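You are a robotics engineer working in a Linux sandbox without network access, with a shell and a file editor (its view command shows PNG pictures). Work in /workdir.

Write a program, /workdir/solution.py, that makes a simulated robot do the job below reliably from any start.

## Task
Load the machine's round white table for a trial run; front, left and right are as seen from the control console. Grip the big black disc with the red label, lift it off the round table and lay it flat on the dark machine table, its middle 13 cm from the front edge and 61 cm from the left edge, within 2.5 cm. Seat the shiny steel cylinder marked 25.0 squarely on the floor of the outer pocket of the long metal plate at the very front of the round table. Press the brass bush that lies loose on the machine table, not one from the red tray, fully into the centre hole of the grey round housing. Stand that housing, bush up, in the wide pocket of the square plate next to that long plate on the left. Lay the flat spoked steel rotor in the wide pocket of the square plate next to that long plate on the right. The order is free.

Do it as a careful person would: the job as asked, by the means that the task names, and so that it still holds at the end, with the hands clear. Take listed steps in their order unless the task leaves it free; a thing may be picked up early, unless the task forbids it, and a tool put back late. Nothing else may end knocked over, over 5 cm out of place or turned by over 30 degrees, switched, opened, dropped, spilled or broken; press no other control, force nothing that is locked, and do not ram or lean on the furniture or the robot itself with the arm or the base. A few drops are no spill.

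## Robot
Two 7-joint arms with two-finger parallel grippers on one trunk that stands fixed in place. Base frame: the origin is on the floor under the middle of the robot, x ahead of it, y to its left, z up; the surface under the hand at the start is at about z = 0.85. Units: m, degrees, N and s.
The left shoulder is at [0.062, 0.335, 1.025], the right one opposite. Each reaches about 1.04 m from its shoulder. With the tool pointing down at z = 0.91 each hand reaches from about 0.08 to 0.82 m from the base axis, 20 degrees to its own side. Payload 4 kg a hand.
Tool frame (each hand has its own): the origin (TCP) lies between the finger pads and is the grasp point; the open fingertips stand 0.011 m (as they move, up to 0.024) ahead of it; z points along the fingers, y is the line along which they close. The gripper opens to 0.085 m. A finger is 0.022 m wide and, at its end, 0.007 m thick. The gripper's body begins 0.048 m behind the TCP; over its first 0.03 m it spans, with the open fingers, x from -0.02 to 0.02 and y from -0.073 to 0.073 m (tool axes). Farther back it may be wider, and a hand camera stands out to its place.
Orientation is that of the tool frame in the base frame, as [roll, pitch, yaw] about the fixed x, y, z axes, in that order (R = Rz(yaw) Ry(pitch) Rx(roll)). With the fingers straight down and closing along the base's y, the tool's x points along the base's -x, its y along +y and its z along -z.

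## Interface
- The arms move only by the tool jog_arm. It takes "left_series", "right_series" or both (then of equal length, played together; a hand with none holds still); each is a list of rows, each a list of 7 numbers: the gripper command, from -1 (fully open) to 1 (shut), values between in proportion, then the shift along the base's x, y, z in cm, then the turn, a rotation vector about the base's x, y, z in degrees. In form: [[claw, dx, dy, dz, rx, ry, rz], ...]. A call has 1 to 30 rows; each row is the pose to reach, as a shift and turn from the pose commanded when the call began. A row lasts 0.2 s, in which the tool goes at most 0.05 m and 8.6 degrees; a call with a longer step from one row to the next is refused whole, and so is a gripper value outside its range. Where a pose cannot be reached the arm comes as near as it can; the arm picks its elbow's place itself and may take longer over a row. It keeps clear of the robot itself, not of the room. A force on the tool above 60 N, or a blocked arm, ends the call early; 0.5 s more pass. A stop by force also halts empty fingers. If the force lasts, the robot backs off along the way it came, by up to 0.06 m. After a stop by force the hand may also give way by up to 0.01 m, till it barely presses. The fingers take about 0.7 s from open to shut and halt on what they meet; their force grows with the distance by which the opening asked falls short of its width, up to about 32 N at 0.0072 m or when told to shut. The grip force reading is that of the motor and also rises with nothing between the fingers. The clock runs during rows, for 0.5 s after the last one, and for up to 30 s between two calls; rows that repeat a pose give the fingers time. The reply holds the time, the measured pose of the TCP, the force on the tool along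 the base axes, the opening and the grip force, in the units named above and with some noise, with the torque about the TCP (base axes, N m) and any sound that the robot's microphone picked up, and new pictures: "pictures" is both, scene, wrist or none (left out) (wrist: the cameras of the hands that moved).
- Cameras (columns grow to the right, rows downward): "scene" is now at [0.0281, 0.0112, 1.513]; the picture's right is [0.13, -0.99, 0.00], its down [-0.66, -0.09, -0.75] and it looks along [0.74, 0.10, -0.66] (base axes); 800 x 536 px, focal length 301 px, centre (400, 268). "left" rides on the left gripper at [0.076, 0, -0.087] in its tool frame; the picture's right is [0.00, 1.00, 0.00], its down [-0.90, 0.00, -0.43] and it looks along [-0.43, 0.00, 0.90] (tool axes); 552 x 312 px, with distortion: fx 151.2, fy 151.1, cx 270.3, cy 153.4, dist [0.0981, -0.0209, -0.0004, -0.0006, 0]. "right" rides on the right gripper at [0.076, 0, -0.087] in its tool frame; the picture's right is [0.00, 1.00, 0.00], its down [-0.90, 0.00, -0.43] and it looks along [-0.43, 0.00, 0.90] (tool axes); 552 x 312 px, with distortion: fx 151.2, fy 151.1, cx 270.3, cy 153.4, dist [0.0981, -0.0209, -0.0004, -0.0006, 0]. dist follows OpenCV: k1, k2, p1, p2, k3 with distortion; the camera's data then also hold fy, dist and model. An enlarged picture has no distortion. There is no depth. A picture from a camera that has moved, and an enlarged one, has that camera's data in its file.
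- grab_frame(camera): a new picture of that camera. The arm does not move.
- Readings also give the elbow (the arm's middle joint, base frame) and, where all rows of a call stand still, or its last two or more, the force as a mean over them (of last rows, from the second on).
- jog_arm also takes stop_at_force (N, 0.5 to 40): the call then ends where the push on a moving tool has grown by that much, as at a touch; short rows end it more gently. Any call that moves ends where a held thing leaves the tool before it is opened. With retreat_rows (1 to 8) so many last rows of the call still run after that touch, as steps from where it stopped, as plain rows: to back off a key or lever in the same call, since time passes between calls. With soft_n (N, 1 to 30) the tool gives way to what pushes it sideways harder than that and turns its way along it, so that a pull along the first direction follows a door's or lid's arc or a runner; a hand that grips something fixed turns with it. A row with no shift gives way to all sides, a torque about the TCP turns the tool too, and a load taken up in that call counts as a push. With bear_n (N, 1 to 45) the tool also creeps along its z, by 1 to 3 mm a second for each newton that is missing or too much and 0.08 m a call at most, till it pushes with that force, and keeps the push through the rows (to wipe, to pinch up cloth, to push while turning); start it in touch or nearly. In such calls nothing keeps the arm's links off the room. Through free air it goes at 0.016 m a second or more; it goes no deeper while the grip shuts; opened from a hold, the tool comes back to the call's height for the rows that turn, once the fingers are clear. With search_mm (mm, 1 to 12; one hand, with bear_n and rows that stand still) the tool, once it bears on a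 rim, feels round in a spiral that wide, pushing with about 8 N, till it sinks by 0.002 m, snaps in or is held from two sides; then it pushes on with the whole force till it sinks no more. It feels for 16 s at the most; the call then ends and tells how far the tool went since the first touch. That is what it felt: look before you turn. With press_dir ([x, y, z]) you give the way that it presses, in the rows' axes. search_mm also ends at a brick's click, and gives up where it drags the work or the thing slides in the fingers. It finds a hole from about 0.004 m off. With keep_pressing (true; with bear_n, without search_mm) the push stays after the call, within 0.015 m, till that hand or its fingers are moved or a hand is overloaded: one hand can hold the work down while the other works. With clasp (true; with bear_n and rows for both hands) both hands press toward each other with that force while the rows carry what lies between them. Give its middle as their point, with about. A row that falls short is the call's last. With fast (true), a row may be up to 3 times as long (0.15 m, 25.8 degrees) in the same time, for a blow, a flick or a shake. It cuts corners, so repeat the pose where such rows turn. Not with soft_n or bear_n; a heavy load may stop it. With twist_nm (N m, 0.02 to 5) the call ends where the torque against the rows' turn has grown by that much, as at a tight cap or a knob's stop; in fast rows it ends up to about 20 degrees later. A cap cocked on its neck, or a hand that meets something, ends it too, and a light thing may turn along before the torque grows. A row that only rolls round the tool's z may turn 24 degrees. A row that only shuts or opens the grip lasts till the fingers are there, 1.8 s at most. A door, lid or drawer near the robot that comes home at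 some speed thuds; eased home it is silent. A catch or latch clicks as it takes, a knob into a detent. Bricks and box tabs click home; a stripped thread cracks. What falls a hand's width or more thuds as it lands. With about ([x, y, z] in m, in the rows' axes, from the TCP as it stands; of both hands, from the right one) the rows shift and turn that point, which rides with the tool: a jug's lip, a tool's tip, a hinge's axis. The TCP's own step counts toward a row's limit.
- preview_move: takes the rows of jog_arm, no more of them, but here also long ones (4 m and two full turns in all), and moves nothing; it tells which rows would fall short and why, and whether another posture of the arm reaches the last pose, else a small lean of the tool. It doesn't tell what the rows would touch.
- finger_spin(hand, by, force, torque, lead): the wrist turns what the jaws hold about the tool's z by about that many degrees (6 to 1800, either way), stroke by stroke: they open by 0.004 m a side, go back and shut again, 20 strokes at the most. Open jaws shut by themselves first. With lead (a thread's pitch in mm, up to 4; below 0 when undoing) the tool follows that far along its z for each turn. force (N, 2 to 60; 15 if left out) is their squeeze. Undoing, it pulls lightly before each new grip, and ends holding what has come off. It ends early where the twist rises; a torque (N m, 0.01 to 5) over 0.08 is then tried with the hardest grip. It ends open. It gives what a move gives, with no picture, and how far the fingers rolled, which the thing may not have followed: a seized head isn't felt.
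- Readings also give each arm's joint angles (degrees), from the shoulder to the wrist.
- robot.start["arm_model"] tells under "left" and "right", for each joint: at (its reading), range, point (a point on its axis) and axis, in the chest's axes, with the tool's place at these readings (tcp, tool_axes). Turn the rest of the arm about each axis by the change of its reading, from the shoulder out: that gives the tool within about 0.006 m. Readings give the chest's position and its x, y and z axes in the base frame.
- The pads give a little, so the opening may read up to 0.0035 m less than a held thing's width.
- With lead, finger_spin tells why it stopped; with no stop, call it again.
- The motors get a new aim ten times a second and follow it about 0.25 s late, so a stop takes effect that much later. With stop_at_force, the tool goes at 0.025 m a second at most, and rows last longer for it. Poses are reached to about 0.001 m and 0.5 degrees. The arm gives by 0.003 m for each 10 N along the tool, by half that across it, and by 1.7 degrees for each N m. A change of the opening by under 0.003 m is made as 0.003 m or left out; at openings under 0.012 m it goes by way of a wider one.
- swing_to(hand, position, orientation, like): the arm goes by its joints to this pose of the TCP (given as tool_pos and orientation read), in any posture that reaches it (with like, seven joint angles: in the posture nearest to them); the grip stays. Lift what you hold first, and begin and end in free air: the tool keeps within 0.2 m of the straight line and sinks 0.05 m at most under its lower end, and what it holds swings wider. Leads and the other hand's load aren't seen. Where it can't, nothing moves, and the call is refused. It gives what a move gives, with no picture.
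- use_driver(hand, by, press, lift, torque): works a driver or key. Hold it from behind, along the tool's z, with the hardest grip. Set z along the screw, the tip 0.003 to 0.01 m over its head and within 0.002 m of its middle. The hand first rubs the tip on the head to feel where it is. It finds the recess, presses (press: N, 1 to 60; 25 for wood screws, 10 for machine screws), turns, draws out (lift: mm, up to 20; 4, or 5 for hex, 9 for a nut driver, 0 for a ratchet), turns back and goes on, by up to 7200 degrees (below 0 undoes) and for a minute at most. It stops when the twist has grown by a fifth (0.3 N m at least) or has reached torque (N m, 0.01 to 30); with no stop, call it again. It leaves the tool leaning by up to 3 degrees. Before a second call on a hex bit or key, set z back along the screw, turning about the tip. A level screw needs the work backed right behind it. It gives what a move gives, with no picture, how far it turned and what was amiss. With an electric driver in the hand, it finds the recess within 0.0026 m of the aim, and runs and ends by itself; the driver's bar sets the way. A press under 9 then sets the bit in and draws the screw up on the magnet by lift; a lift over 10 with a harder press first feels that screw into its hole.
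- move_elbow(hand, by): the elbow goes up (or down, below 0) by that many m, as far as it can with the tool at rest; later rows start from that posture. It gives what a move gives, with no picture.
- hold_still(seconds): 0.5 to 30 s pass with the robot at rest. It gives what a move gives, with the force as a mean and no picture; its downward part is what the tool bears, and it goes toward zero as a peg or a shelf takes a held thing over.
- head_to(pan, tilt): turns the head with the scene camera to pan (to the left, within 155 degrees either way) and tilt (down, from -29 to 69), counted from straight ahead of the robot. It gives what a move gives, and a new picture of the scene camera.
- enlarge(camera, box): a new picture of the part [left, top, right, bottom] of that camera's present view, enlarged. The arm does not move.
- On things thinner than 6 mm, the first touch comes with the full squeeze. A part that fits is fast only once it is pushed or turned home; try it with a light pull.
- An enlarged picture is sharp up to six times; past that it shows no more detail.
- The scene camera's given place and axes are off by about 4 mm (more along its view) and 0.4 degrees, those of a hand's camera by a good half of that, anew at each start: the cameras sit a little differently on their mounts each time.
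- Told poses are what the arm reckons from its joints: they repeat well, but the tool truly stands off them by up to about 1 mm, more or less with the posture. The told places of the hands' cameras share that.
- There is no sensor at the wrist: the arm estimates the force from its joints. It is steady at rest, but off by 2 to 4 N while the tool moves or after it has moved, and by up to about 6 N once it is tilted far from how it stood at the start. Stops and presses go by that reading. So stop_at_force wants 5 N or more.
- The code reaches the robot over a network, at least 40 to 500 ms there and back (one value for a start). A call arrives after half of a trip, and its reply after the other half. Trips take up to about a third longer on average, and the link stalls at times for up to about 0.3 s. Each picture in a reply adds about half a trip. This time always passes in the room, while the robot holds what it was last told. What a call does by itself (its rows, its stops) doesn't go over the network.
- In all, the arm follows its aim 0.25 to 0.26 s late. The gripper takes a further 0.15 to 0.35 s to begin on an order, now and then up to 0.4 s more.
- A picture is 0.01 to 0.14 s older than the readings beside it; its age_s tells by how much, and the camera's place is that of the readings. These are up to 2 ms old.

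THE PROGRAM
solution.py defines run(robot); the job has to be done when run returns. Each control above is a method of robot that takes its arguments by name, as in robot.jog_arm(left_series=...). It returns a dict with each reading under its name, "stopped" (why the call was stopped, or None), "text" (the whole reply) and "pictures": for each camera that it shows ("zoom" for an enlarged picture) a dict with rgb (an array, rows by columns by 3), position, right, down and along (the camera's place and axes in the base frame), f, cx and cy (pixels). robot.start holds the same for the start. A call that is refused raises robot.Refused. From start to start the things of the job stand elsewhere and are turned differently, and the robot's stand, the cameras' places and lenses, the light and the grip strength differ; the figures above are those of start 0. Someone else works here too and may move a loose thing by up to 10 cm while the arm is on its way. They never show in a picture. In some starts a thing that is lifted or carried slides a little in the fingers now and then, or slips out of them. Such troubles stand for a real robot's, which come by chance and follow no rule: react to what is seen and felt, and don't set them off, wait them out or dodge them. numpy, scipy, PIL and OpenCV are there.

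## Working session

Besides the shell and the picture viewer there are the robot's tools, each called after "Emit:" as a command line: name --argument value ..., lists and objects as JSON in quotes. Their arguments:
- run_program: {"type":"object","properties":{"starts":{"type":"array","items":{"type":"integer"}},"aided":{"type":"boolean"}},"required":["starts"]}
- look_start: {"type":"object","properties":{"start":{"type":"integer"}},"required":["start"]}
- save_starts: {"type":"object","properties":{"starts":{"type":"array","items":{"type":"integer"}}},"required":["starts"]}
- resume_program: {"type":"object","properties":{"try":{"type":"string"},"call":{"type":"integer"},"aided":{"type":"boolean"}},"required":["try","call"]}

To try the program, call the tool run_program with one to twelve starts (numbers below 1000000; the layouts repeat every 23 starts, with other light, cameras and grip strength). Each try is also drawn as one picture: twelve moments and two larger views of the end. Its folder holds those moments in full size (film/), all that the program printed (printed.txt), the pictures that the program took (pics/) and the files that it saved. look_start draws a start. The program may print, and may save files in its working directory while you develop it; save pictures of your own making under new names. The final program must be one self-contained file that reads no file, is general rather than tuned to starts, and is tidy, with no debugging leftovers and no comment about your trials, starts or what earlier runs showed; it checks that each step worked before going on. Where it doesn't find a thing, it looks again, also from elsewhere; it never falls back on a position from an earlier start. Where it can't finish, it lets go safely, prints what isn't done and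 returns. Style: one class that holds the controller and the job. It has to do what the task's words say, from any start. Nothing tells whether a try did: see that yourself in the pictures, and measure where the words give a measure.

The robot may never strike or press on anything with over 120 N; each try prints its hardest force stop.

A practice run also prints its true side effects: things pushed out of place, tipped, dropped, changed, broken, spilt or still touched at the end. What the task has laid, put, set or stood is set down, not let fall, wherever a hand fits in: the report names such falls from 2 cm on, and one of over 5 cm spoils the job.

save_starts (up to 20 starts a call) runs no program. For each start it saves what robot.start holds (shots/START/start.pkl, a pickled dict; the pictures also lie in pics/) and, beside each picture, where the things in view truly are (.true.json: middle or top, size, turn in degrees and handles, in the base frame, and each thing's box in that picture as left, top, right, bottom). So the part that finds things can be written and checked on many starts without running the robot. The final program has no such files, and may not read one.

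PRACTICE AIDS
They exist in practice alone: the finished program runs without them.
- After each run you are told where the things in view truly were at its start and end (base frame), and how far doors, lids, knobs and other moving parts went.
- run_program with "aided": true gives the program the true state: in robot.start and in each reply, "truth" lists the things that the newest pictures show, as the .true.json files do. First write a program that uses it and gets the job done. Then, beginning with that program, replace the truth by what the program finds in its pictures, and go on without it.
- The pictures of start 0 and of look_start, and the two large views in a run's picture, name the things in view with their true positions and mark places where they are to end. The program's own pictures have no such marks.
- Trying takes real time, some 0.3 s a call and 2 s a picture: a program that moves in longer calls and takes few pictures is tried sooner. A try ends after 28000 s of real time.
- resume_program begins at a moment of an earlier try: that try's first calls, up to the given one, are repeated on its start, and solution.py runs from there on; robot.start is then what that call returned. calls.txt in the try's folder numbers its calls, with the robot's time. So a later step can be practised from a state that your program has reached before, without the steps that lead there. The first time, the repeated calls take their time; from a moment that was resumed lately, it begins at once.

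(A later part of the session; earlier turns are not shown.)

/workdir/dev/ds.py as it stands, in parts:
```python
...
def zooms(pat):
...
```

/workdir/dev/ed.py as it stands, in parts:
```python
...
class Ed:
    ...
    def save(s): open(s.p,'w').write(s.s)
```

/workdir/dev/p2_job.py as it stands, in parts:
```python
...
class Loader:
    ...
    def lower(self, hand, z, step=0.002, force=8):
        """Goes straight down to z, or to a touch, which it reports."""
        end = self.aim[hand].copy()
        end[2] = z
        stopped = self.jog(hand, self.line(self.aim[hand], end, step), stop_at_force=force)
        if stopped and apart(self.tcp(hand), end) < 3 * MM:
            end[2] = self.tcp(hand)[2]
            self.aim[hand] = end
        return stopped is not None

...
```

Emit:
run_program --starts '[100,101,102,103,104,105,106,107,108,109,110,111]' --aided true

```text
start 100: the program ran to its end; ended at 456 s after 211 calls; force stops 0; side effects: none; picture: runs/024_start100/film.png
truly, at the start (base frame, m): disc middle [0.68, -0.135, 0.967], turned -90.0 degrees; machine table front top [0.298, -0.14, 0.85], turned -90.0 degrees; setting master middle [0.229, -0.205, 0.862], turned 172.0 degrees; first housing nest top [0.632, -0.1, 0.93], turned 180.0 degrees; tall housing middle [0.385, -0.075, 0.865], turned -129.0 degrees; sixth wide nest top [0.66, 0.038, 0.929], turned 150.0 degrees; rotor middle [0.322, -0.155, 0.856], turned 93.0 degrees; first wide nest top [0.66, -0.239, 0.929], turned -150.0 degrees; index button middle [0.506, -0.3, 0.911], slid to -0.0 (shut 0.0, open 0.005); ram button middle [0.506, -0.355, 0.911], slid to -0.0 (shut 0.0, open 0.005); brass bush middle [0.35, -0.24, 0.856], turned -90.0 degrees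; gauge button middle [0.506, -0.41, 0.911], slid to -0.0 (shut 0.0, open 0.005); cycle button middle [0.506, -0.465, 0.911], slid to -0.0 (shut 0.0, open 0.005); reset button middle [0.506, -0.52, 0.911], slid to -0.0 (shut 0.0, open 0.005); emergency stop middle [0.506, -0.585, 0.932], slid to 0.0 (shut 0.0, open 0.008)
truly, at the end (base frame, m): disc middle [0.301, 0.16, 0.878], turned -90.0 degrees; machine table front top [0.298, -0.14, 0.85], turned -90.0 degrees; setting master middle [0.632, -0.1, 0.942], turned -160.0 degrees; first housing nest top [0.632, -0.1, 0.93], turned 180.0 degrees; tall housing middle [0.659, 0.036, 0.944], turned -72.0 degrees; sixth wide nest top [0.66, 0.038, 0.929], turned 150.0 degrees; rotor middle [0.659, -0.239, 0.935], turned 124.0 degrees; first wide nest top [0.66, -0.239, 0.929], turned -150.0 degrees; emergency stop middle [0.506, -0.585, 0.932], slid to 0.0 (shut 0.0, open 0.008); lamp switch middle [0.506, -0.66, 0.916], turned to 90.0 degrees (shut 0.0, open 90.0); reset button middle [0.506, -0.52, 0.911], slid to -0.0 (shut 0.0, open 0.005); housing middle [0.485, 0.584, 0.867], turned -6.0 degrees; housing middle [0.485, 0.645, 0.867], turned -43.0 degrees; cycle button middle [0.506, -0.465, 0.911], slid to -0.0 (shut 0.0, open 0.005); brass bush middle [0.468, 0.499, 0.86], turned -90.0 degrees; housing middle [0.485, 0.706, 0.867], turned -80.0 degrees
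truly, parts that move: index button slides from 0 (shut) to 5 (open) mm: -0 at the start, -0 to -0 on the way, -0 at the end; ram button slides from 0 (shut) to 5 (open) mm: -0 at the start, -0 to -0 on the way, -0 at the end; gauge button slides from 0 (shut) to 5 (open) mm: -0 at the start, -0 to -0 on the way, -0 at the end; cycle button slides from 0 (shut) to 5 (open) mm: -0 at the start, -0 to -0 on the way, -0 at the end; reset button slides from 0 (shut) to 5 (open) mm: -0 at the start, -0 to -0 on the way, -0 at the end; emergency stop slides from 0 (shut) to 8 (open) mm: 0 at the start, 0 to 0 on the way, 0 at the end; lamp switch turns from 0 (shut) to 90 (open) degrees: 90 at the start, 90 to 90 on the way, 90 at the end; near box flap turns from 0 (shut) to 175 (open) degrees: 158.1 at the start, 158.1 to 158.1 on the way, 158.1 at the end

start 101: the program ran to its end; ended at 608 s after 314 calls; force stops 0; side effects: none; picture: runs/024_start101/film.png
truly, at the start (base frame, m): disc middle [0.73, -0.135, 0.967], turned -90.0 degrees; machine table front top [0.348, -0.14, 0.85], turned -90.0 degrees; setting master middle [0.345, 0.019, 0.862], turned -107.0 degrees; first housing nest top [0.682, -0.1, 0.93], turned 180.0 degrees; tall housing middle [0.44, -0.105, 0.865], turned 85.0 degrees; sixth wide nest top [0.71, 0.038, 0.929], turned 150.0 degrees; rotor middle [0.286, -0.328, 0.856], turned -44.0 degrees; first wide nest top [0.71, -0.239, 0.929], turned -150.0 degrees; brass bush middle [0.4, -0.24, 0.856], turned -90.0 degrees; index button middle [0.556, -0.3, 0.911], slid to -0.0 (shut 0.0, open 0.005); ram button middle [0.556, -0.355, 0.911], slid to -0.0 (shut 0.0, open 0.005); gauge button middle [0.556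, -0.41, 0.911], slid to -0.0 (shut 0.0, open 0.005)
truly, at the end (base frame, m): disc middle [0.354, 0.162, 0.878], turned -90.0 degrees; machine table front top [0.348, -0.14, 0.85], turned -90.0 degrees; setting master middle [0.682, -0.1, 0.942], turned -103.0 degrees; first housing nest top [0.682, -0.1, 0.93], turned 180.0 degrees; tall housing middle [0.712, 0.038, 0.944], turned 86.0 degrees; sixth wide nest top [0.71, 0.038, 0.929], turned 150.0 degrees; rotor middle [0.709, -0.237, 0.935], turned -27.0 degrees; first wide nest top [0.71, -0.239, 0.929], turned -150.0 degrees; emergency stop middle [0.556, -0.585, 0.932], slid to 0.0 (shut 0.0, open 0.008); lamp switch middle [0.556, -0.66, 0.916], turned to 90.0 degrees (shut 0.0, open 90.0); reset button middle [0.556, -0.52, 0.911], slid to -0.0 (shut 0.0, open 0.005); housing middle [0.535, 0.584, 0.867], turned -6.0 degrees; housing middle [0.535, 0.645, 0.867], turned -43.0 degrees; cycle button middle [0.556, -0.465, 0.911], slid to -0.0 (shut 0.0, open 0.005); brass bush middle [0.518, 0.499, 0.86], turned -90.0 degrees; housing middle [0.535, 0.706, 0.867], turned -80.0 degrees
truly, parts that move: index button slides from 0 (shut) to 5 (open) mm: -0 at the start, -0 to -0 on the way, -0 at the end; ram button slides from 0 (shut) to 5 (open) mm: -0 at the start, -0 to -0 on the way, -0 at the end; gauge button slides from 0 (shut) to 5 (open) mm: -0 at the start, -0 to -0 on the way, -0 at the end; emergency stop slides from 0 (shut) to 8 (open) mm: 0 at the start, 0 to 0 on the way, 0 at the end; lamp switch turns from 0 (shut) to 90 (open) degrees: 90 at the start, 90 to 90 on the way, 90 at the end; reset button slides from 0 (shut) to 5 (open) mm: -0 at the start, -0 to -0 on the way, -0 at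 the end; cycle button slides from 0 (shut) to 5 (open) mm: -0 at the start, -0 to -0 on the way, -0 at the end; near box flap turns from 0 (shut) to 175 (open) degrees: 158.1 at the start, 158.1 to 158.1 on the way, 158.1 at the end
While trying to measure the machine: the views of the housing do not agree.
While trying to measure the machine: the views of the housing do not agree.
While trying to put the cylinder into its pocket: the cylinder is not seated in its pocket.
While trying to put the cylinder into its pocket: the cylinder slipped out of the fingers.

start 102: the program ran to its end; ended at 592 s after 248 calls; force stops 0; side effects: none; picture: runs/024_start102/film.png
truly, at the start (base frame, m): disc middle [0.73, -0.085, 0.967], turned -90.0 degrees; machine table front top [0.348, -0.09, 0.85], turned -90.0 degrees; setting master middle [0.399, -0.113, 0.862], turned 150.0 degrees; first housing nest top [0.682, -0.05, 0.93], turned 180.0 degrees; tall housing middle [0.313, -0.065, 0.865], turned 166.0 degrees; sixth wide nest top [0.71, 0.088, 0.929], turned 150.0 degrees; rotor middle [0.416, -0.353, 0.856], turned -104.0 degrees; first wide nest top [0.71, -0.189, 0.929], turned -150.0 degrees; brass bush middle [0.4, -0.19, 0.856], turned -90.0 degrees; index button middle [0.556, -0.25, 0.911], slid to -0.0 (shut 0.0, open 0.005); housing middle [0.816, 0.182, 0.943], turned -52.0 degrees; ram button middle [0.556, -0.305, 0.911], slid to -0.0 (shut 0.0, open 0.005); gauge button middle [0.556, -0.36, 0.911], slid to -0.0 (shut 0.0, open 0.005)
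truly, at the end (base frame, m): disc middle [0.351, 0.21, 0.878], turned -91.0 degrees; machine table front top [0.348, -0.09, 0.85], turned -90.0 degrees; setting master middle [0.682, -0.05, 0.942], turned 151.0 degrees; first housing nest top [0.682, -0.05, 0.93], turned 180.0 degrees; tall housing middle [0.71, 0.089, 0.944], turned 154.0 degrees; sixth wide nest top [0.71, 0.088, 0.929], turned 150.0 degrees; rotor middle [0.71, -0.189, 0.935], turned -71.0 degrees; first wide nest top [0.71, -0.189, 0.929], turned -150.0 degrees; emergency stop middle [0.556, -0.535, 0.932], slid to 0.0 (shut 0.0, open 0.008); lamp switch middle [0.556, -0.61, 0.916], turned to 90.0 degrees (shut 0.0, open 90.0); brass bush middle [0.518, 0.549, 0.86], turned -90.0 degrees; housing middle [0.535, 0.634, 0.867], turned -6.0 degrees; reset button middle [0.556, -0.47, 0.911], slid to -0.0 (shut 0.0, open 0.005); brass bush middle [0.518, 0.515, 0.86], turned -90.0 degrees; housing middle [0.535, 0.695, 0.867], turned -43.0 degrees; brass bush middle [0.518, 0.481, 0.86], turned -90.0 degrees
truly, parts that move: index button slides from 0 (shut) to 5 (open) mm: -0 at the start, -0 to -0 on the way, -0 at the end; ram button slides from 0 (shut) to 5 (open) mm: -0 at the start, -0 to -0 on the way, -0 at the end; gauge button slides from 0 (shut) to 5 (open) mm: -0 at the start, -0 to -0 on the way, -0 at the end; emergency stop slides from 0 (shut) to 8 (open) mm: 0 at the start, 0 to 0 on the way, 0 at the end; lamp switch turns from 0 (shut) to 90 (open) degrees: 90 at the start, 90 to 90 on the way, 90 at the end; reset button slides from 0 (shut) to 5 (open) mm: -0 at the start, -0 to -0 on the way, -0 at the end; cycle button slides from 0 (shut) to 5 (open) mm: -0 at the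 start, -0 to -0 on the way, -0 at the end; near box flap turns from 0 (shut) to 175 (open) degrees: 158.1 at the start, 158.1 to 158.1 on the way, 158.1 at the end
While trying to put the cylinder into its pocket: the cylinder does not go in.

start 103: the program ran to its end; ended at 391 s after 202 calls; force stops 0; side effects: none; picture: runs/024_start103/film.png
truly, at the start (base frame, m): disc middle [0.73, -0.035, 0.967], turned -90.0 degrees; machine table front top [0.348, -0.04, 0.85], turned -90.0 degrees; setting master middle [0.412, -0.031, 0.862], turned -15.0 degrees; first housing nest top [0.682, 0.0, 0.93], turned 180.0 degrees; tall housing middle [0.373, 0.044, 0.865], turned 177.0 degrees; sixth wide nest top [0.71, 0.138, 0.929], turned 150.0 degrees; rotor middle [0.258, -0.114, 0.856], turned 4.0 degrees; first wide nest top [0.71, -0.139, 0.929], turned -150.0 degrees; brass bush middle [0.4, -0.14, 0.856], turned -90.0 degrees; index button middle [0.556, -0.2, 0.911], slid to -0.0 (shut 0.0, open 0.005); ram button middle [0.556, -0.255, 0.911], slid to -0.0 (shut 0.0, open 0.005); gauge button middle [0.556, -0.31, 0.911], slid to -0.0 (shut 0.0, open 0.005); cycle button middle [0.556, -0.365, 0.911], slid to -0.0 (shut 0.0, open 0.005); reset button middle [0.556, -0.42, 0.911], slid to -0.0 (shut 0.0, open 0.005)
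truly, at the end (base frame, m): disc middle [0.351, 0.261, 0.878], turned -90.0 degrees; machine table front top [0.348, -0.04, 0.85], turned -90.0 degrees; setting master middle [0.682, 0.0, 0.942], turned 27.0 degrees; first housing nest top [0.682, 0.0, 0.93], turned 180.0 degrees; tall housing middle [0.711, 0.138, 0.944], turned 173.0 degrees; sixth wide nest top [0.71, 0.138, 0.929], turned 150.0 degrees; rotor middle [0.71, -0.139, 0.935], turned 34.0 degrees; first wide nest top [0.71, -0.139, 0.929], turned -150.0 degrees; lamp switch middle [0.556, -0.56, 0.916], turned to 90.0 degrees (shut 0.0, open 90.0); emergency stop middle [0.556, -0.485, 0.932], slid to 0.0 (shut 0.0, open 0.008); brass bush middle [0.518, 0.599, 0.86], turned -90.0 degrees; brass bush middle [0.518, 0.565, 0.86], turned -90.0 degrees; brass bush middle [0.518, 0.531, 0.86], turned -90.0 degrees; housing middle [0.535, 0.684, 0.867], turned -6.0 degrees; brass bush middle [0.558, 0.599, 0.86], turned -90.0 degrees; brass bush middle [0.558, 0.565, 0.86], turned -90.0 degrees
truly, parts that move: index button slides from 0 (shut) to 5 (open) mm: -0 at the start, -0 to -0 on the way, -0 at the end; ram button slides from 0 (shut) to 5 (open) mm: -0 at the start, -0 to -0 on the way, -0 at the end; gauge button slides from 0 (shut) to 5 (open) mm: -0 at the start, -0 to -0 on the way, -0 at the end; cycle button slides from 0 (shut) to 5 (open) mm: -0 at the start, -0 to -0 on the way, -0 at the end; reset button slides from 0 (shut) to 5 (open) mm: -0 at the start, -0 to -0 on the way, -0 at the end; lamp switch turns from 0 (shut) to 90 (open) degrees: 90 at the start, 90 to 90 on the way, 90 at the end; emergency stop slides from 0 (shut) to 8 (open) mm: 0 at the start, 0 to 0 on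 the way, 0 at the end; near box flap turns from 0 (shut) to 175 (open) degrees: 158.1 at the start, 158.1 to 158.1 on the way, 158.1 at the end

start 104: the program ran to its end; ended at 498 s after 248 calls; force stops 0; side effects: none; picture: runs/024_start104/film.png
truly, at the start (base frame, m): disc middle [0.73, -0.085, 0.967], turned -90.0 degrees; machine table front top [0.348, -0.09, 0.85], turned -90.0 degrees; setting master middle [0.294, -0.069, 0.862], turned -99.0 degrees; first housing nest top [0.682, -0.05, 0.93], turned 180.0 degrees; tall housing middle [0.403, -0.031, 0.865], turned 105.0 degrees; sixth wide nest top [0.71, 0.088, 0.929], turned 150.0 degrees; rotor middle [0.446, -0.443, 0.856], turned 176.0 degrees; first wide nest top [0.71, -0.189, 0.929], turned -150.0 degrees; brass bush middle [0.4, -0.19, 0.856], turned -90.0 degrees; index button middle [0.556, -0.25, 0.911], slid to -0.0 (shut 0.0, open 0.005); ram button middle [0.556, -0.305, 0.911], slid to -0.0 (shut 0.0, open 0.005); gauge button middle [0.556, -0.36, 0.911], slid to -0.0 (shut 0.0, open 0.005); cycle button middle [0.556, -0.415, 0.911], slid to -0.0 (shut 0.0, open 0.005)
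truly, at the end (base frame, m): disc middle [0.351, 0.209, 0.878], turned -91.0 degrees; machine table front top [0.348, -0.09, 0.85], turned -90.0 degrees; setting master middle [0.682, -0.05, 0.942], turned -105.0 degrees; first housing nest top [0.682, -0.05, 0.93], turned 180.0 degrees; tall housing middle [0.708, 0.09, 0.944], turned 97.0 degrees; sixth wide nest top [0.71, 0.088, 0.929], turned 150.0 degrees; rotor middle [0.71, -0.19, 0.935], turned -156.0 degrees; first wide nest top [0.71, -0.189, 0.929], turned -150.0 degrees; emergency stop middle [0.556, -0.535, 0.932], slid to 0.0 (shut 0.0, open 0.008); lamp switch middle [0.556, -0.61, 0.916], turned to 90.0 degrees (shut 0.0, open 90.0); brass bush middle [0.518, 0.549, 0.86], turned -90.0 degrees; housing middle [0.535, 0.634, 0.867], turned -6.0 degrees; brass bush middle [0.518, 0.515, 0.86], turned -90.0 degrees; reset button middle [0.556, -0.47, 0.911], slid to -0.0 (shut 0.0, open 0.005); housing middle [0.535, 0.695, 0.867], turned -43.0 degrees; brass bush middle [0.518, 0.481, 0.86], turned -90.0 degrees
truly, parts that move: index button slides from 0 (shut) to 5 (open) mm: -0 at the start, -0 to -0 on the way, -0 at the end; ram button slides from 0 (shut) to 5 (open) mm: -0 at the start, -0 to -0 on the way, -0 at the end; gauge button slides from 0 (shut) to 5 (open) mm: -0 at the start, -0 to -0 on the way, -0 at the end; cycle button slides from 0 (shut) to 5 (open) mm: -0 at the start, -0 to -0 on the way, -0 at the end; emergency stop slides from 0 (shut) to 8 (open) mm: 0 at the start, 0 to 0 on the way, 0 at the end; lamp switch turns from 0 (shut) to 90 (open) degrees: 90 at the start, 90 to 90 on the way, 90 at the end; reset button slides from 0 (shut) to 5 (open) mm: -0 at the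 start, -0 to -0 on the way, -0 at the end; near box flap turns from 0 (shut) to 175 (open) degrees: 158.1 at the start, 158.1 to 158.1 on the way, 158.1 at the end
While trying to put the cylinder into its pocket: the cylinder slipped out of the fingers.
While trying to put the cylinder into its pocket: the cylinder slipped out of the fingers.

start 105: the program ran to its end; ended at 747 s after 389 calls; force stops 0; side effects: none; picture: runs/024_start105/film.png
truly, at the start (base frame, m): disc middle [0.78, -0.085, 0.967], turned -90.0 degrees; machine table front top [0.398, -0.09, 0.85], turned -90.0 degrees; setting master middle [0.392, -0.181, 0.862], turned -9.0 degrees; first housing nest top [0.732, -0.05, 0.93], turned 180.0 degrees; tall housing middle [0.377, -0.096, 0.865], turned 131.0 degrees; sixth wide nest top [0.76, 0.088, 0.929], turned 150.0 degrees; rotor middle [0.332, -0.261, 0.856], turned 101.0 degrees; first wide nest top [0.76, -0.189, 0.929], turned -150.0 degrees; brass bush middle [0.45, -0.19, 0.856], turned -90.0 degrees; index button middle [0.606, -0.25, 0.911], slid to -0.0 (shut 0.0, open 0.005); ram button middle [0.606, -0.305, 0.911], slid to -0.0 (shut 0.0, open 0.005)
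truly, at the end (base frame, m): disc middle [0.401, 0.21, 0.878], turned -90.0 degrees; machine table front top [0.398, -0.09, 0.85], turned -90.0 degrees; setting master middle [0.704, -0.141, 0.944], turned -129.0 degrees; first housing nest top [0.732, -0.05, 0.93], turned 180.0 degrees; tall housing middle [0.761, 0.088, 0.944], turned 131.0 degrees; sixth wide nest top [0.76, 0.088, 0.929], turned 150.0 degrees; rotor middle [0.76, -0.188, 0.935], turned 149.0 degrees; first wide nest top [0.76, -0.189, 0.929], turned -150.0 degrees; emergency stop middle [0.606, -0.535, 0.932], slid to 0.0 (shut 0.0, open 0.008); lamp switch middle [0.606, -0.61, 0.916], turned to 90.0 degrees (shut 0.0, open 90.0); brass bush middle [0.568, 0.549, 0.86], turned -90.0 degrees; housing middle [0.585, 0.634, 0.867], turned -6.0 degrees; brass bush middle [0.568, 0.515, 0.86], turned -90.0 degrees; reset button middle [0.606, -0.47, 0.911], slid to -0.0 (shut 0.0, open 0.005); brass bush middle [0.568, 0.481, 0.86], turned -90.0 degrees; housing middle [0.585, 0.695, 0.867], turned -43.0 degrees
truly, parts that move: index button slides from 0 (shut) to 5 (open) mm: -0 at the start, -0 to -0 on the way, -0 at the end; ram button slides from 0 (shut) to 5 (open) mm: -0 at the start, -0 to -0 on the way, -0 at the end; emergency stop slides from 0 (shut) to 8 (open) mm: 0 at the start, 0 to 0 on the way, 0 at the end; lamp switch turns from 0 (shut) to 90 (open) degrees: 90 at the start, 90 to 90 on the way, 90 at the end; reset button slides from 0 (shut) to 5 (open) mm: -0 at the start, -0 to -0 on the way, -0 at the end; cycle button slides from 0 (shut) to 5 (open) mm: -0 at the start, -0 to -0 on the way, -0 at the end; gauge button slides from 0 (shut) to 5 (open) mm: -0 at the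 start, -0 to -0 on the way, -0 at the end; near box flap turns from 0 (shut) to 175 (open) degrees: 158.1 at the start, 158.1 to 158.1 on the way, 158.1 at the end
While trying to put the cylinder into its pocket: the cylinder slipped out of the fingers.
While trying to put the cylinder into its pocket: the cylinder slipped out of the fingers.
While trying to put the cylinder into its pocket: the fingers missed the cylinder.
While trying to put the cylinder into its pocket: the fingers missed the cylinder.
While trying to put the cylinder into its pocket: the fingers missed the cylinder.
While trying to put the cylinder into its pocket: the fingers missed the cylinder.
While trying to put the cylinder into its pocket: the fingers missed the cylinder.
While trying to put the cylinder into its pocket: the fingers missed the cylinder.
While trying to put the cylinder into its pocket: the fingers missed the cylinder.
While trying to put the cylinder into its pocket: the fingers missed the cylinder.
Not done: put the cylinder into its pocket.
While trying to put the rotor into its pocket: the rotor slipped out of the fingers.

start 106: the program ran to its end; ended at 413 s after 215 calls; force stops 0; side effects: none; picture: runs/024_start106/film.png
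truly, at the start (base frame, m): disc middle [0.68, -0.135, 0.967], turned -90.0 degrees; machine table front top [0.298, -0.14, 0.85], turned -90.0 degrees; setting master middle [0.341, 0.024, 0.862], turned 130.0 degrees; first housing nest top [0.632, -0.1, 0.93], turned 180.0 degrees; tall housing middle [0.391, -0.073, 0.865], turned 158.0 degrees; sixth wide nest top [0.66, 0.038, 0.929], turned 150.0 degrees; rotor middle [0.219, -0.548, 0.856], turned 40.0 degrees; first wide nest top [0.66, -0.239, 0.929], turned -150.0 degrees; index button middle [0.506, -0.3, 0.911], slid to -0.0 (shut 0.0, open 0.005); ram button middle [0.506, -0.355, 0.911], slid to -0.0 (shut 0.0, open 0.005); brass bush middle [0.35, -0.24, 0.856], turned -90.0 degrees; gauge button middle [0.506, -0.41, 0.911], slid to -0.0 (shut 0.0, open 0.005); cycle button middle [0.506, -0.465, 0.911], slid to -0.0 (shut 0.0, open 0.005); housing middle [0.766, 0.132, 0.943], turned -52.0 degrees; reset button middle [0.506, -0.52, 0.911], slid to -0.0 (shut 0.0, open 0.005); emergency stop middle [0.506, -0.585, 0.932], slid to 0.0 (shut 0.0, open 0.008)
truly, at the end (base frame, m): disc middle [0.301, 0.16, 0.878], turned -90.0 degrees; machine table front top [0.298, -0.14, 0.85], turned -90.0 degrees; setting master middle [0.632, -0.1, 0.942], turned 137.0 degrees; first housing nest top [0.632, -0.1, 0.93], turned 180.0 degrees; tall housing middle [0.661, 0.038, 0.944], turned -142.0 degrees; sixth wide nest top [0.66, 0.038, 0.929], turned 150.0 degrees; rotor middle [0.66, -0.238, 0.935], turned 70.0 degrees; first wide nest top [0.66, -0.239, 0.929], turned -150.0 degrees; emergency stop middle [0.506, -0.585, 0.932], slid to 0.0 (shut 0.0, open 0.008); lamp switch middle [0.506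, -0.66, 0.916], turned to 90.0 degrees (shut 0.0, open 90.0); reset button middle [0.506, -0.52, 0.911], slid to -0.0 (shut 0.0, open 0.005); housing middle [0.485, 0.584, 0.867], turned -6.0 degrees; cycle button middle [0.506, -0.465, 0.911], slid to -0.0 (shut 0.0, open 0.005); housing middle [0.485, 0.645, 0.867], turned -43.0 degrees; brass bush middle [0.468, 0.499, 0.86], turned -90.0 degrees; housing middle [0.485, 0.706, 0.867], turned -80.0 degrees
truly, parts that move: index button slides from 0 (shut) to 5 (open) mm: -0 at the start, -0 to -0 on the way, -0 at the end; ram button slides from 0 (shut) to 5 (open) mm: -0 at the start, -0 to -0 on the way, -0 at the end; gauge button slides from 0 (shut) to 5 (open) mm: -0 at the start, -0 to -0 on the way, -0 at the end; cycle button slides from 0 (shut) to 5 (open) mm: -0 at the start, -0 to -0 on the way, -0 at the end; reset button slides from 0 (shut) to 5 (open) mm: -0 at the start, -0 to -0 on the way, -0 at the end; emergency stop slides from 0 (shut) to 8 (open) mm: 0 at the start, 0 to 0 on the way, 0 at the end; lamp switch turns from 0 (shut) to 90 (open) degrees: 90 at the start, 90 to 90 on the way, 90 at the end; near box flap turns from 0 (shut) to 175 (open) degrees: 158.1 at the start, 158.1 to 158.1 on the way, 158.1 at the end

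start 107: the program ran to its end; ended at 440 s after 213 calls; force stops 0; side effects: none; picture: runs/024_start107/film.png
truly, at the start (base frame, m): disc middle [0.73, -0.085, 0.967], turned -90.0 degrees; machine table front top [0.348, -0.09, 0.85], turned -90.0 degrees; setting master middle [0.395, -0.102, 0.862], turned 120.0 degrees; first housing nest top [0.682, -0.05, 0.93], turned 180.0 degrees; tall housing middle [0.322, -0.064, 0.865], turned 168.0 degrees; sixth wide nest top [0.71, 0.088, 0.929], turned 150.0 degrees; rotor middle [0.4, -0.448, 0.856], turned 5.0 degrees; first wide nest top [0.71, -0.189, 0.929], turned -150.0 degrees; brass bush middle [0.4, -0.19, 0.856], turned -90.0 degrees; index button middle [0.556, -0.25, 0.911], slid to -0.0 (shut 0.0, open 0.005); ram button middle [0.556, -0.305, 0.911], slid to -0.0 (shut 0.0, open 0.005); gauge button middle [0.556, -0.36, 0.911], slid to -0.0 (shut 0.0, open 0.005); cycle button middle [0.556, -0.415, 0.911], slid to -0.0 (shut 0.0, open 0.005)
truly, at the end (base frame, m): disc middle [0.349, 0.209, 0.878], turned -91.0 degrees; machine table front top [0.348, -0.09, 0.85], turned -90.0 degrees; setting master middle [0.682, -0.05, 0.942], turned 122.0 degrees; first housing nest top [0.682, -0.05, 0.93], turned 180.0 degrees; tall housing middle [0.711, 0.088, 0.944], turned 164.0 degrees; sixth wide nest top [0.71, 0.088, 0.929], turned 150.0 degrees; rotor middle [0.711, -0.188, 0.935], turned 42.0 degrees; first wide nest top [0.71, -0.189, 0.929], turned -150.0 degrees; emergency stop middle [0.556, -0.535, 0.932], slid to 0.0 (shut 0.0, open 0.008); lamp switch middle [0.556, -0.61, 0.916], turned to 90.0 degrees (shut 0.0, open 90.0); brass bush middle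 [0.518, 0.549, 0.86], turned -90.0 degrees; housing middle [0.535, 0.634, 0.867], turned -6.0 degrees; reset button middle [0.556, -0.47, 0.911], slid to -0.0 (shut 0.0, open 0.005); brass bush middle [0.518, 0.515, 0.86], turned -90.0 degrees; housing middle [0.535, 0.695, 0.867], turned -43.0 degrees; brass bush middle [0.518, 0.481, 0.86], turned -90.0 degrees
truly, parts that move: index button slides from 0 (shut) to 5 (open) mm: -0 at the start, -0 to -0 on the way, -0 at the end; ram button slides from 0 (shut) to 5 (open) mm: -0 at the start, -0 to -0 on the way, -0 at the end; gauge button slides from 0 (shut) to 5 (open) mm: -0 at the start, -0 to -0 on the way, -0 at the end; cycle button slides from 0 (shut) to 5 (open) mm: -0 at the start, -0 to -0 on the way, -0 at the end; emergency stop slides from 0 (shut) to 8 (open) mm: 0 at the start, 0 to 0 on the way, 0 at the end; lamp switch turns from 0 (shut) to 90 (open) degrees: 90 at the start, 90 to 90 on the way, 90 at the end; reset button slides from 0 (shut) to 5 (open) mm: -0 at the start, -0 to -0 on the way, -0 at the end; near box flap turns from 0 (shut) to 175 (open) degrees: 158.1 at the start, 158.1 to 158.1 on the way, 158.1 at the end

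start 108: the program ran to its end; ended at 394 s after 203 calls; force stops 0; side effects: none; picture: runs/024_start108/film.png
truly, at the start (base frame, m): disc middle [0.78, -0.085, 0.967], turned -90.0 degrees; machine table front top [0.398, -0.09, 0.85], turned -90.0 degrees; setting master middle [0.361, 0.001, 0.862], turned -82.0 degrees; first housing nest top [0.732, -0.05, 0.93], turned 180.0 degrees; tall housing middle [0.391, -0.132, 0.865], turned 24.0 degrees; sixth wide nest top [0.76, 0.088, 0.929], turned 150.0 degrees; rotor middle [0.326, -0.252, 0.856], turned -68.0 degrees; first wide nest top [0.76, -0.189, 0.929], turned -150.0 degrees; brass bush middle [0.45, -0.19, 0.856], turned -90.0 degrees; index button middle [0.606, -0.25, 0.911], slid to -0.0 (shut 0.0, open 0.005); ram button middle [0.606, -0.305, 0.911], slid to -0.0 (shut 0.0, open 0.005); gauge button middle [0.606, -0.36, 0.911], slid to -0.0 (shut 0.0, open 0.005)
truly, at the end (base frame, m): disc middle [0.399, 0.208, 0.878], turned -91.0 degrees; machine table front top [0.398, -0.09, 0.85], turned -90.0 degrees; setting master middle [0.732, -0.05, 0.942], turned -29.0 degrees; first housing nest top [0.732, -0.05, 0.93], turned 180.0 degrees; tall housing middle [0.76, 0.088, 0.944], turned 13.0 degrees; sixth wide nest top [0.76, 0.088, 0.929], turned 150.0 degrees; rotor middle [0.76, -0.188, 0.935], turned -94.0 degrees; first wide nest top [0.76, -0.189, 0.929], turned -150.0 degrees; emergency stop middle [0.606, -0.535, 0.932], slid to 0.0 (shut 0.0, open 0.008); lamp switch middle [0.606, -0.61, 0.916], turned to 90.0 degrees (shut 0.0, open 90.0); brass bush middle [0.568, 0.549, 0.86], turned -90.0 degrees; housing middle [0.585, 0.634, 0.867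], turned -6.0 degrees; brass bush middle [0.568, 0.515, 0.86], turned -90.0 degrees; reset button middle [0.606, -0.47, 0.911], slid to -0.0 (shut 0.0, open 0.005); brass bush middle [0.568, 0.481, 0.86], turned -90.0 degrees; housing middle [0.585, 0.695, 0.867], turned -43.0 degrees
truly, parts that move: index button slides from 0 (shut) to 5 (open) mm: -0 at the start, -0 to -0 on the way, -0 at the end; ram button slides from 0 (shut) to 5 (open) mm: -0 at the start, -0 to -0 on the way, -0 at the end; gauge button slides from 0 (shut) to 5 (open) mm: -0 at the start, -0 to -0 on the way, -0 at the end; emergency stop slides from 0 (shut) to 8 (open) mm: 0 at the start, 0 to 0 on the way, 0 at the end; lamp switch turns from 0 (shut) to 90 (open) degrees: 90 at the start, 90 to 90 on the way, 90 at the end; reset button slides from 0 (shut) to 5 (open) mm: -0 at the start, -0 to -0 on the way, -0 at the end; cycle button slides from 0 (shut) to 5 (open) mm: -0 at the start, -0 to -0 on the way, -0 at the end; near box flap turns from 0 (shut) to 175 (open) degrees: 158.1 at the start, 158.1 to 158.1 on the way, 158.1 at the end

start 109: the program ran to its end; ended at 401 s after 206 calls; force stops 0; side effects: none; picture: runs/024_start109/film.png
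truly, at the start (base frame, m): disc middle [0.73, -0.085, 0.967], turned -90.0 degrees; machine table front top [0.348, -0.09, 0.85], turned -90.0 degrees; setting master middle [0.447, -0.091, 0.862], turned -175.0 degrees; first housing nest top [0.682, -0.05, 0.93], turned 180.0 degrees; tall housing middle [0.306, 0.001, 0.865], turned -22.0 degrees; sixth wide nest top [0.71, 0.089, 0.929], turned 150.0 degrees; rotor middle [0.289, -0.306, 0.856], turned -125.0 degrees; first wide nest top [0.71, -0.188, 0.929], turned -150.0 degrees; index button middle [0.556, -0.25, 0.911], slid to -0.0 (shut 0.0, open 0.005); brass bush middle [0.4, -0.19, 0.856], turned -90.0 degrees; ram button middle [0.556, -0.305, 0.911], slid to -0.0 (shut 0.0, open 0.005); gauge button middle [0.556, -0.36, 0.911], slid to -0.0 (shut 0.0, open 0.005); cycle button middle [0.556, -0.415, 0.911], slid to -0.0 (shut 0.0, open 0.005); reset button middle [0.556, -0.47, 0.911], slid to -0.0 (shut 0.0, open 0.005); emergency stop middle [0.556, -0.535, 0.932], slid to 0.0 (shut 0.0, open 0.008); reject pot middle [0.712, -0.419, 0.885], turned -90.0 degrees
truly, at the end (base frame, m): disc middle [0.35, 0.21, 0.878], turned -91.0 degrees; machine table front top [0.348, -0.09, 0.85], turned -90.0 degrees; setting master middle [0.682, -0.05, 0.942], turned -177.0 degrees; first housing nest top [0.682, -0.05, 0.93], turned 180.0 degrees; tall housing middle [0.709, 0.089, 0.944], turned -32.0 degrees; sixth wide nest top [0.71, 0.089, 0.929], turned 150.0 degrees; rotor middle [0.71, -0.188, 0.935], turned -116.0 degrees; first wide nest top [0.71, -0.188, 0.929], turned -150.0 degrees; emergency stop middle [0.556, -0.535, 0.932], slid to 0.0 (shut 0.0, open 0.008); lamp switch middle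 [0.556, -0.61, 0.916], turned to 90.0 degrees (shut 0.0, open 90.0); brass bush middle [0.518, 0.549, 0.86], turned -90.0 degrees; housing middle [0.535, 0.634, 0.867], turned -6.0 degrees; reset button middle [0.556, -0.47, 0.911], slid to -0.0 (shut 0.0, open 0.005); brass bush middle [0.518, 0.515, 0.86], turned -90.0 degrees; housing middle [0.535, 0.695, 0.867], turned -43.0 degrees; brass bush middle [0.518, 0.481, 0.86], turned -90.0 degrees
truly, parts that move: index button slides from 0 (shut) to 5 (open) mm: -0 at the start, -0 to -0 on the way, -0 at the end; ram button slides from 0 (shut) to 5 (open) mm: -0 at the start, -0 to -0 on the way, -0 at the end; gauge button slides from 0 (shut) to 5 (open) mm: -0 at the start, -0 to -0 on the way, -0 at the end; cycle button slides from 0 (shut) to 5 (open) mm: -0 at the start, -0 to -0 on the way, -0 at the end; reset button slides from 0 (shut) to 5 (open) mm: -0 at the start, -0 to -0 on the way, -0 at the end; emergency stop slides from 0 (shut) to 8 (open) mm: 0 at the start, 0 to 0 on the way, 0 at the end; lamp switch turns from 0 (shut) to 90 (open) degrees: 90 at the start, 90 to 90 on the way, 90 at the end; near box flap turns from 0 (shut) to 175 (open) degrees: 158.1 at the start, 158.1 to 158.1 on the way, 158.1 at the end

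start 110: the program ran to its end; ended at 407 s after 203 calls; force stops 0; side effects: none; picture: runs/024_start110/film.png
truly, at the start (base frame, m): disc middle [0.73, -0.085, 0.967], turned -90.0 degrees; machine table front top [0.348, -0.09, 0.85], turned -90.0 degrees; setting master middle [0.261, -0.029, 0.862], turned 57.0 degrees; first housing nest top [0.682, -0.05, 0.93], turned 180.0 degrees; tall housing middle [0.458, -0.075, 0.865], turned -59.0 degrees; sixth wide nest top [0.71, 0.088, 0.929], turned 150.0 degrees; rotor middle [0.288, -0.183, 0.856], turned -161.0 degrees; first wide nest top [0.71, -0.189, 0.929], turned -150.0 degrees; brass bush middle [0.4, -0.19, 0.856], turned -90.0 degrees; index button middle [0.556, -0.25, 0.911], slid to -0.0 (shut 0.0, open 0.005); ram button middle [0.556, -0.305, 0.911], slid to -0.0 (shut 0.0, open 0.005); housing middle [0.816, 0.182, 0.943], turned -52.0 degrees; gauge button middle [0.556, -0.36, 0.911], slid to -0.0 (shut 0.0, open 0.005); brass bush middle [0.518, 0.481, 0.86], turned -90.0 degrees; brass bush middle [0.558, 0.481, 0.86], turned -90.0 degrees; cycle button middle [0.556, -0.415, 0.911], slid to -0.0 (shut 0.0, open 0.005)
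truly, at the end (base frame, m): disc middle [0.351, 0.209, 0.878], turned -90.0 degrees; machine table front top [0.348, -0.09, 0.85], turned -90.0 degrees; setting master middle [0.682, -0.05, 0.942], turned 55.0 degrees; first housing nest top [0.682, -0.05, 0.93], turned 180.0 degrees; tall housing middle [0.71, 0.089, 0.944], turned -71.0 degrees; sixth wide nest top [0.71, 0.088, 0.929], turned 150.0 degrees; rotor middle [0.71, -0.189, 0.935], turned -131.0 degrees; first wide nest top [0.71, -0.189, 0.929], turned -150.0 degrees; emergency stop middle [0.556, -0.535, 0.932], slid to 0.0 (shut 0.0, open 0.008); lamp switch middle [0.556, -0.61, 0.916], turned to 90.0 degrees (shut 0.0, open 90.0); brass bush middle [0.518, 0.549, 0.86], turned -90.0 degrees; housing middle [0.535, 0.634, 0.867], turned -6.0 degrees; brass bush middle [0.518, 0.515, 0.86], turned -90.0 degrees; reset button middle [0.556, -0.47, 0.911], slid to -0.0 (shut 0.0, open 0.005); housing middle [0.535, 0.695, 0.867], turned -43.0 degrees; brass bush middle [0.518, 0.481, 0.86], turned -90.0 degrees
truly, parts that move: index button slides from 0 (shut) to 5 (open) mm: -0 at the start, -0 to -0 on the way, -0 at the end; ram button slides from 0 (shut) to 5 (open) mm: -0 at the start, -0 to -0 on the way, -0 at the end; gauge button slides from 0 (shut) to 5 (open) mm: -0 at the start, -0 to -0 on the way, -0 at the end; cycle button slides from 0 (shut) to 5 (open) mm: -0 at the start, -0 to -0 on the way, -0 at the end; emergency stop slides from 0 (shut) to 8 (open) mm: 0 at the start, 0 to 0 on the way, 0 at the end; lamp switch turns from 0 (shut) to 90 (open) degrees: 90 at the start, 90 to 90 on the way, 90 at the end; reset button slides from 0 (shut) to 5 (open) mm: -0 at the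 start, -0 to -0 on the way, -0 at the end; near box flap turns from 0 (shut) to 175 (open) degrees: 158.1 at the start, 158.1 to 158.1 on the way, 158.1 at the end

start 111: the program ran to its end; ended at 419 s after 220 calls; force stops 0; side effects: none; picture: runs/024_start111/film.png
truly, at the start (base frame, m): disc middle [0.73, -0.035, 0.967], turned -90.0 degrees; machine table front top [0.348, -0.04, 0.85], turned -90.0 degrees; setting master middle [0.477, 0.22, 0.865], turned 6.0 degrees; first housing nest top [0.682, 0.0, 0.93], turned 180.0 degrees; tall housing middle [0.382, -0.037, 0.865], turned 104.0 degrees; sixth wide nest top [0.71, 0.138, 0.929], turned 150.0 degrees; rotor middle [0.357, -0.437, 0.856], turned -101.0 degrees; first wide nest top [0.71, -0.139, 0.929], turned -150.0 degrees; brass bush middle [0.4, -0.14, 0.856], turned -90.0 degrees; index button middle [0.556, -0.2, 0.911], slid to -0.0 (shut 0.0, open 0.005); ram button middle [0.556, -0.255, 0.911], slid to -0.0 (shut 0.0, open 0.005); gauge button middle [0.556, -0.31, 0.911], slid to -0.0 (shut 0.0, open 0.005); cycle button middle [0.556, -0.365, 0.911], slid to -0.0 (shut 0.0, open 0.005)
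truly, at the end (base frame, m): disc middle [0.353, 0.26, 0.878], turned -90.0 degrees; machine table front top [0.348, -0.04, 0.85], turned -90.0 degrees; setting master middle [0.682, 0.0, 0.942], turned 58.0 degrees; first housing nest top [0.682, 0.0, 0.93], turned 180.0 degrees; tall housing middle [0.709, 0.138, 0.944], turned 102.0 degrees; sixth wide nest top [0.71, 0.138, 0.929], turned 150.0 degrees; rotor middle [0.71, -0.138, 0.935], turned -72.0 degrees; first wide nest top [0.71, -0.139, 0.929], turned -150.0 degrees; lamp switch middle [0.556, -0.56, 0.916], turned to 90.0 degrees (shut 0.0, open 90.0); emergency stop middle [0.556, -0.485, 0.932], slid to 0.0 (shut 0.0, open 0.008); brass bush middle [0.518, 0.599, 0.86], turned -90.0 degrees; brass bush middle [0.518, 0.565, 0.86], turned -90.0 degrees; brass bush middle [0.518, 0.531, 0.86], turned -90.0 degrees; housing middle [0.535, 0.684, 0.867], turned -6.0 degrees; brass bush middle [0.558, 0.599, 0.86], turned -90.0 degrees; brass bush middle [0.558, 0.565, 0.86], turned -90.0 degrees
truly, parts that move: index button slides from 0 (shut) to 5 (open) mm: -0 at the start, -0 to -0 on the way, -0 at the end; ram button slides from 0 (shut) to 5 (open) mm: -0 at the start, -0 to -0 on the way, -0 at the end; gauge button slides from 0 (shut) to 5 (open) mm: -0 at the start, -0 to -0 on the way, -0 at the end; cycle button slides from 0 (shut) to 5 (open) mm: -0 at the start, -0 to -0 on the way, -0 at the end; lamp switch turns from 0 (shut) to 90 (open) degrees: 90 at the start, 90 to 90 on the way, 90 at the end; emergency stop slides from 0 (shut) to 8 (open) mm: 0 at the start, 0 to 0 on the way, 0 at the end; reset button slides from 0 (shut) to 5 (open) mm: -0 at the start, -0 to -0 on the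 way, -0 at the end; near box flap turns from 0 (shut) to 175 (open) degrees: 158.1 at the start, 158.1 to 158.1 on the way, 158.1 at the end
```

```bash
cd /workdir; L=runs/024_start105/log.txt; n=$(grep -n "!! grip\|fingers missed" $L | head -1 | cut -d: -f1); grep "TRUE setting" $L | sed 's/^ *TRUE setting master//' | uniq | tr '\n' ';' | cut -c1-900; echo; sed -n "$((n-22)),$((n))p" $L | grep -v "enlarge\|= fit_foot\|> sight\|> inspect\|> plan" | sed 's/^ *//; s/jog_a //; s/stop_at_force/saf/; s/ J ([-0-9,]*)//' | cut -c1-150; echo; grep -h "= fit_mount" runs/024*/log.txt | sed 's/.*),\[/[/' | tr '\n' ' '
```

```text
 [0.392, -0.181, 0.862] 0 [0.85, 0.875]; [0.392, -0.182, 0.862] 0 [0.85, 0.875]; [0.391, -0.182, 0.874] 0 [0.862, 0.887]; [0.469, -0.164, 0.862] 0 [0.85, 0.875]; [0.468, -0.164, 0.862] 0 [0.85, 0.875]; [0.707, -0.143, 0.946] 158 [0.921, 0.97]; [0.704, -0.141, 0.944] 162 [0.923, 0.966];

#186 r 397.7 [777.7 -66.2 1015.3] (-179.8,-21.3,20.2) F (1.8,0.3,1) w 85.3  
= search cylinder [815.8 -52.2 938.7] 0.03 -> ([823.3 -49.7 932.7],0.6658)
= sight right cylinder [815.8 -52.2 938.7] -> [822.3 -49.7 938.7]
= inspect right cylinder [815.8 -52.2 938.7] -> [822.3 -49.7 938.7]
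= locate right cylinder -> [822.3 -49.7 938.7]
= plan_grasp cylinder [822.3 -49.7 938.7] [460.8 -70.2 850.0] -> (right,32,0,0)
#188 r 399.6 [777.8 -66.2 1015.4] (-179.8,-21.3,20.2) F (1.7,0.1,1.8) w 62.3  
#189 r 401.6 [816.3 -49.5 1012.6] (-179.5,-32.1,-0.2) F (0.6,-0.5,2) w 62.3  
#190 r 402.9 [816.0 -50.1 996.1] (-179.6,-32.1,-0.2) F (0,-0.3,2.4) w 62.3 {'saf': 10} 
= search cylinder [822.3 -49.7 938.7] 0.01 -> ([822.3 -52.7 932.7],0.7731)
= sight right cylinder [822.3 -49.7 938.7] -> [823.3 -51.7 938.7]
#192 r 405.7 [816.5 -50.0 971.8] (-179.6,-32.1,-0.2) F (0.3,-0.1,4.1) w 62.3 {'saf': 8} 
#193 r 407.6 [815.8 -50.1 972.5] (-179.7,-32.4,-0.2) F (1.3,-0.2,0.3) w 0.0  
#194 r 409.6 [815.8 -50.1 972.5] (-179.7,-32.4,-0.2) F (1.3,-0.3,0.3) w 62.1  
!! pick RuntimeError('the fingers missed the cylinder')

[385.3 -74.5 850.0],0.1605) [384.2 -75.1 849.9],0.1404) [441.0 -104.5 850.1],0.406) [441.0 -104.5 850.1],0.4197) [441.1 -104.3 850.1],0.172) [438.9 -104.3 850.4],0.1981) [297.8 -150.4 850.0],0.176) [298.1 -151.6 850.1],0.1054) [372.9 44.3 850.0],0.1566) [373.4 43.3 849.9],0.138) [403.2 -31.3 850.2],0.1363) [403.4 -32.2 850.2],0.1082) [376.7 -96.0 850.1],0.08743) [377.2 -96.9 849.9],0.1134) [391.0 -72.6 849.9],0.1378) [390.5 -73.4 850.0],0.1624) [264.2 -40.1 849.8],0.1982) [265.8 -40.9 850.1],0.1236) [390.4 -132.6 850.1],0.1441) [392.5 -131.2 850.1],0.1907) [305.6 1.0 849.9],0.1341) [306.4 0.6 849.9],0.1255) [458.1 -74.9 850.3],0.1847) [458.0 -75.2 849.8],0.1681) [382.6 -37.5 850.0],0.2378) [381.4 -36.2 849.9],0.1191) 
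```

```bash
cd /workdir; L=runs/024_start105/log.txt; n=$(grep -n "0.707, -0.143" $L | head -1 | cut -d: -f1); sed -n "$((n-4)),$((n+75))p" $L | grep "jog_a\|= search cyl\|enlarge right" | grep -v "(0.145" | sed 's/^ *//; s/jog_a //; s/stop_at_force/saf/; s/ J ([-0-9,]*)//' | cut -c1-130 | head -24; cat dev/mont.py | head -20; cat > dev/f.py <<'E'
exec(open('/workdir/dev/ds.py').read())
ns=list(map(int,sys.argv[2:]))
F=[z['file'] for z in zooms(sys.argv[1]) if z['n'] in ns]
I=[Image.open(f).convert('RGB').resize((552,312)) for f in F]
M=Image.new('RGB',(552*min(2,len(I)),312*((len(I)+1)//2)))
for i,m in enumerate(I): M.paste(m,(552*(i%2),312*(i//2)))
M.save('/workdir/dev/m.png')
E
```

```text
#139 r 277.9 [467.6 -164.6 897.3] (-179.9,-20.2,0.2) F (1,1,2.5) w 46.7  
#140 r 283.0 [699.1 -95.4 1013.1] (179.7,-19.8,52.1) F (1.4,-0.9,0.7) w 30.7  stopped in row 23 (right hand): the held thing left 
#141 r 284.8 [699.0 -95.4 1013.1] (179.7,-19.8,52.1) F (1.1,-1,0.7) w 56.8  
#142 r 286.4 [699.0 -95.5 1048.3] (179.7,-19.8,52.1) F (1.5,0.4,-0.1) w 56.8  
#143 r 290.7 [349.6 -600.0 1120.0] (179.8,-0.2,0.2) F (0.3,-0.1,1.3) w 56.8  
#149 r 297.2 [350.0 -599.7 1120.0] (179.8,-0.2,0.2) F (-0.1,0.1,0.9) w 85.3  
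#150 r 301.4 [656.0 -111.5 1017.5] (-179.9,-18.2,19.8) F (0.3,-0.5,0.9) w 85.3  
#151 enlarge right
= search cylinder [699.1 -95.4 938.7] 0.03 -> ([717.1 -71.9 938.7],0.3548)
#152 r 303.2 [656.5 -111.7 1087.8] (-179.9,-18.3,19.8) F (-0.3,-0.4,1.8) w 85.3  
#153 enlarge right
= search cylinder [699.1 -95.4 938.7] 0.12 -> ([703.1 -137.4 938.7],0.4896)
#154 r 304.9 [659.2 -150.9 1017.7] (-179.9,-18.3,16.6) F (0.4,-0.8,1.1) w 85.3  
#155 enlarge right
= search cylinder [703.1 -137.4 938.7] 0.03 -> ([696.1 -144.4 941.7],0.2882)
#156 r 314.2 [349.6 -600.4 1120.5] (-179.8,-0.2,-0.2) F (0.9,0.7,2.2) w 85.3  
#161 r 320.9 [655.9 -110.8 1017.2] (180,-18.3,20) F (1.1,-1,0.9) w 85.3  
#162 enlarge right
import sys
from PIL import Image
def mont(files,cols=2,out='/workdir/pics/m.png',scale=1):
    ims=[Image.open(f).convert('RGB') if isinstance(f,str) else Image.fromarray(f) for f in files]
    if scale!=1: ims=[i.resize((int(i.width*scale),int(i.height*scale)),Image.LANCZOS) for i in ims]
    w=max(i.width for i in ims);h=max(i.height for i in ims)
    W=Image.new('RGB',(w*min(cols,len(ims)),h*((len(ims)+cols-1)//cols)))
    for k,i in enumerate(ims): W.paste(i,(w*(k%cols),h*(k//cols)))
    W.save(out)
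if __name__=='__main__': mont(sys.argv[3:],int(sys.argv[1]),scale=float(sys.argv[2]))
```

```bash
cd /workdir; python3 dev/f.py 024_start105 153 155 185 187; grep "#18[3-7] " runs/024_start105/log.txt | cut -c1-60
```

```text
        #183 enlarge right
        #184 jog_a r 395.6 [709.9 -67.9 1087.4] (180,-18.2,2
        #185 enlarge right
          #186 jog_a r 397.7 [777.7 -66.2 1015.3] (-179.8,-2
            #187 enlarge right
```

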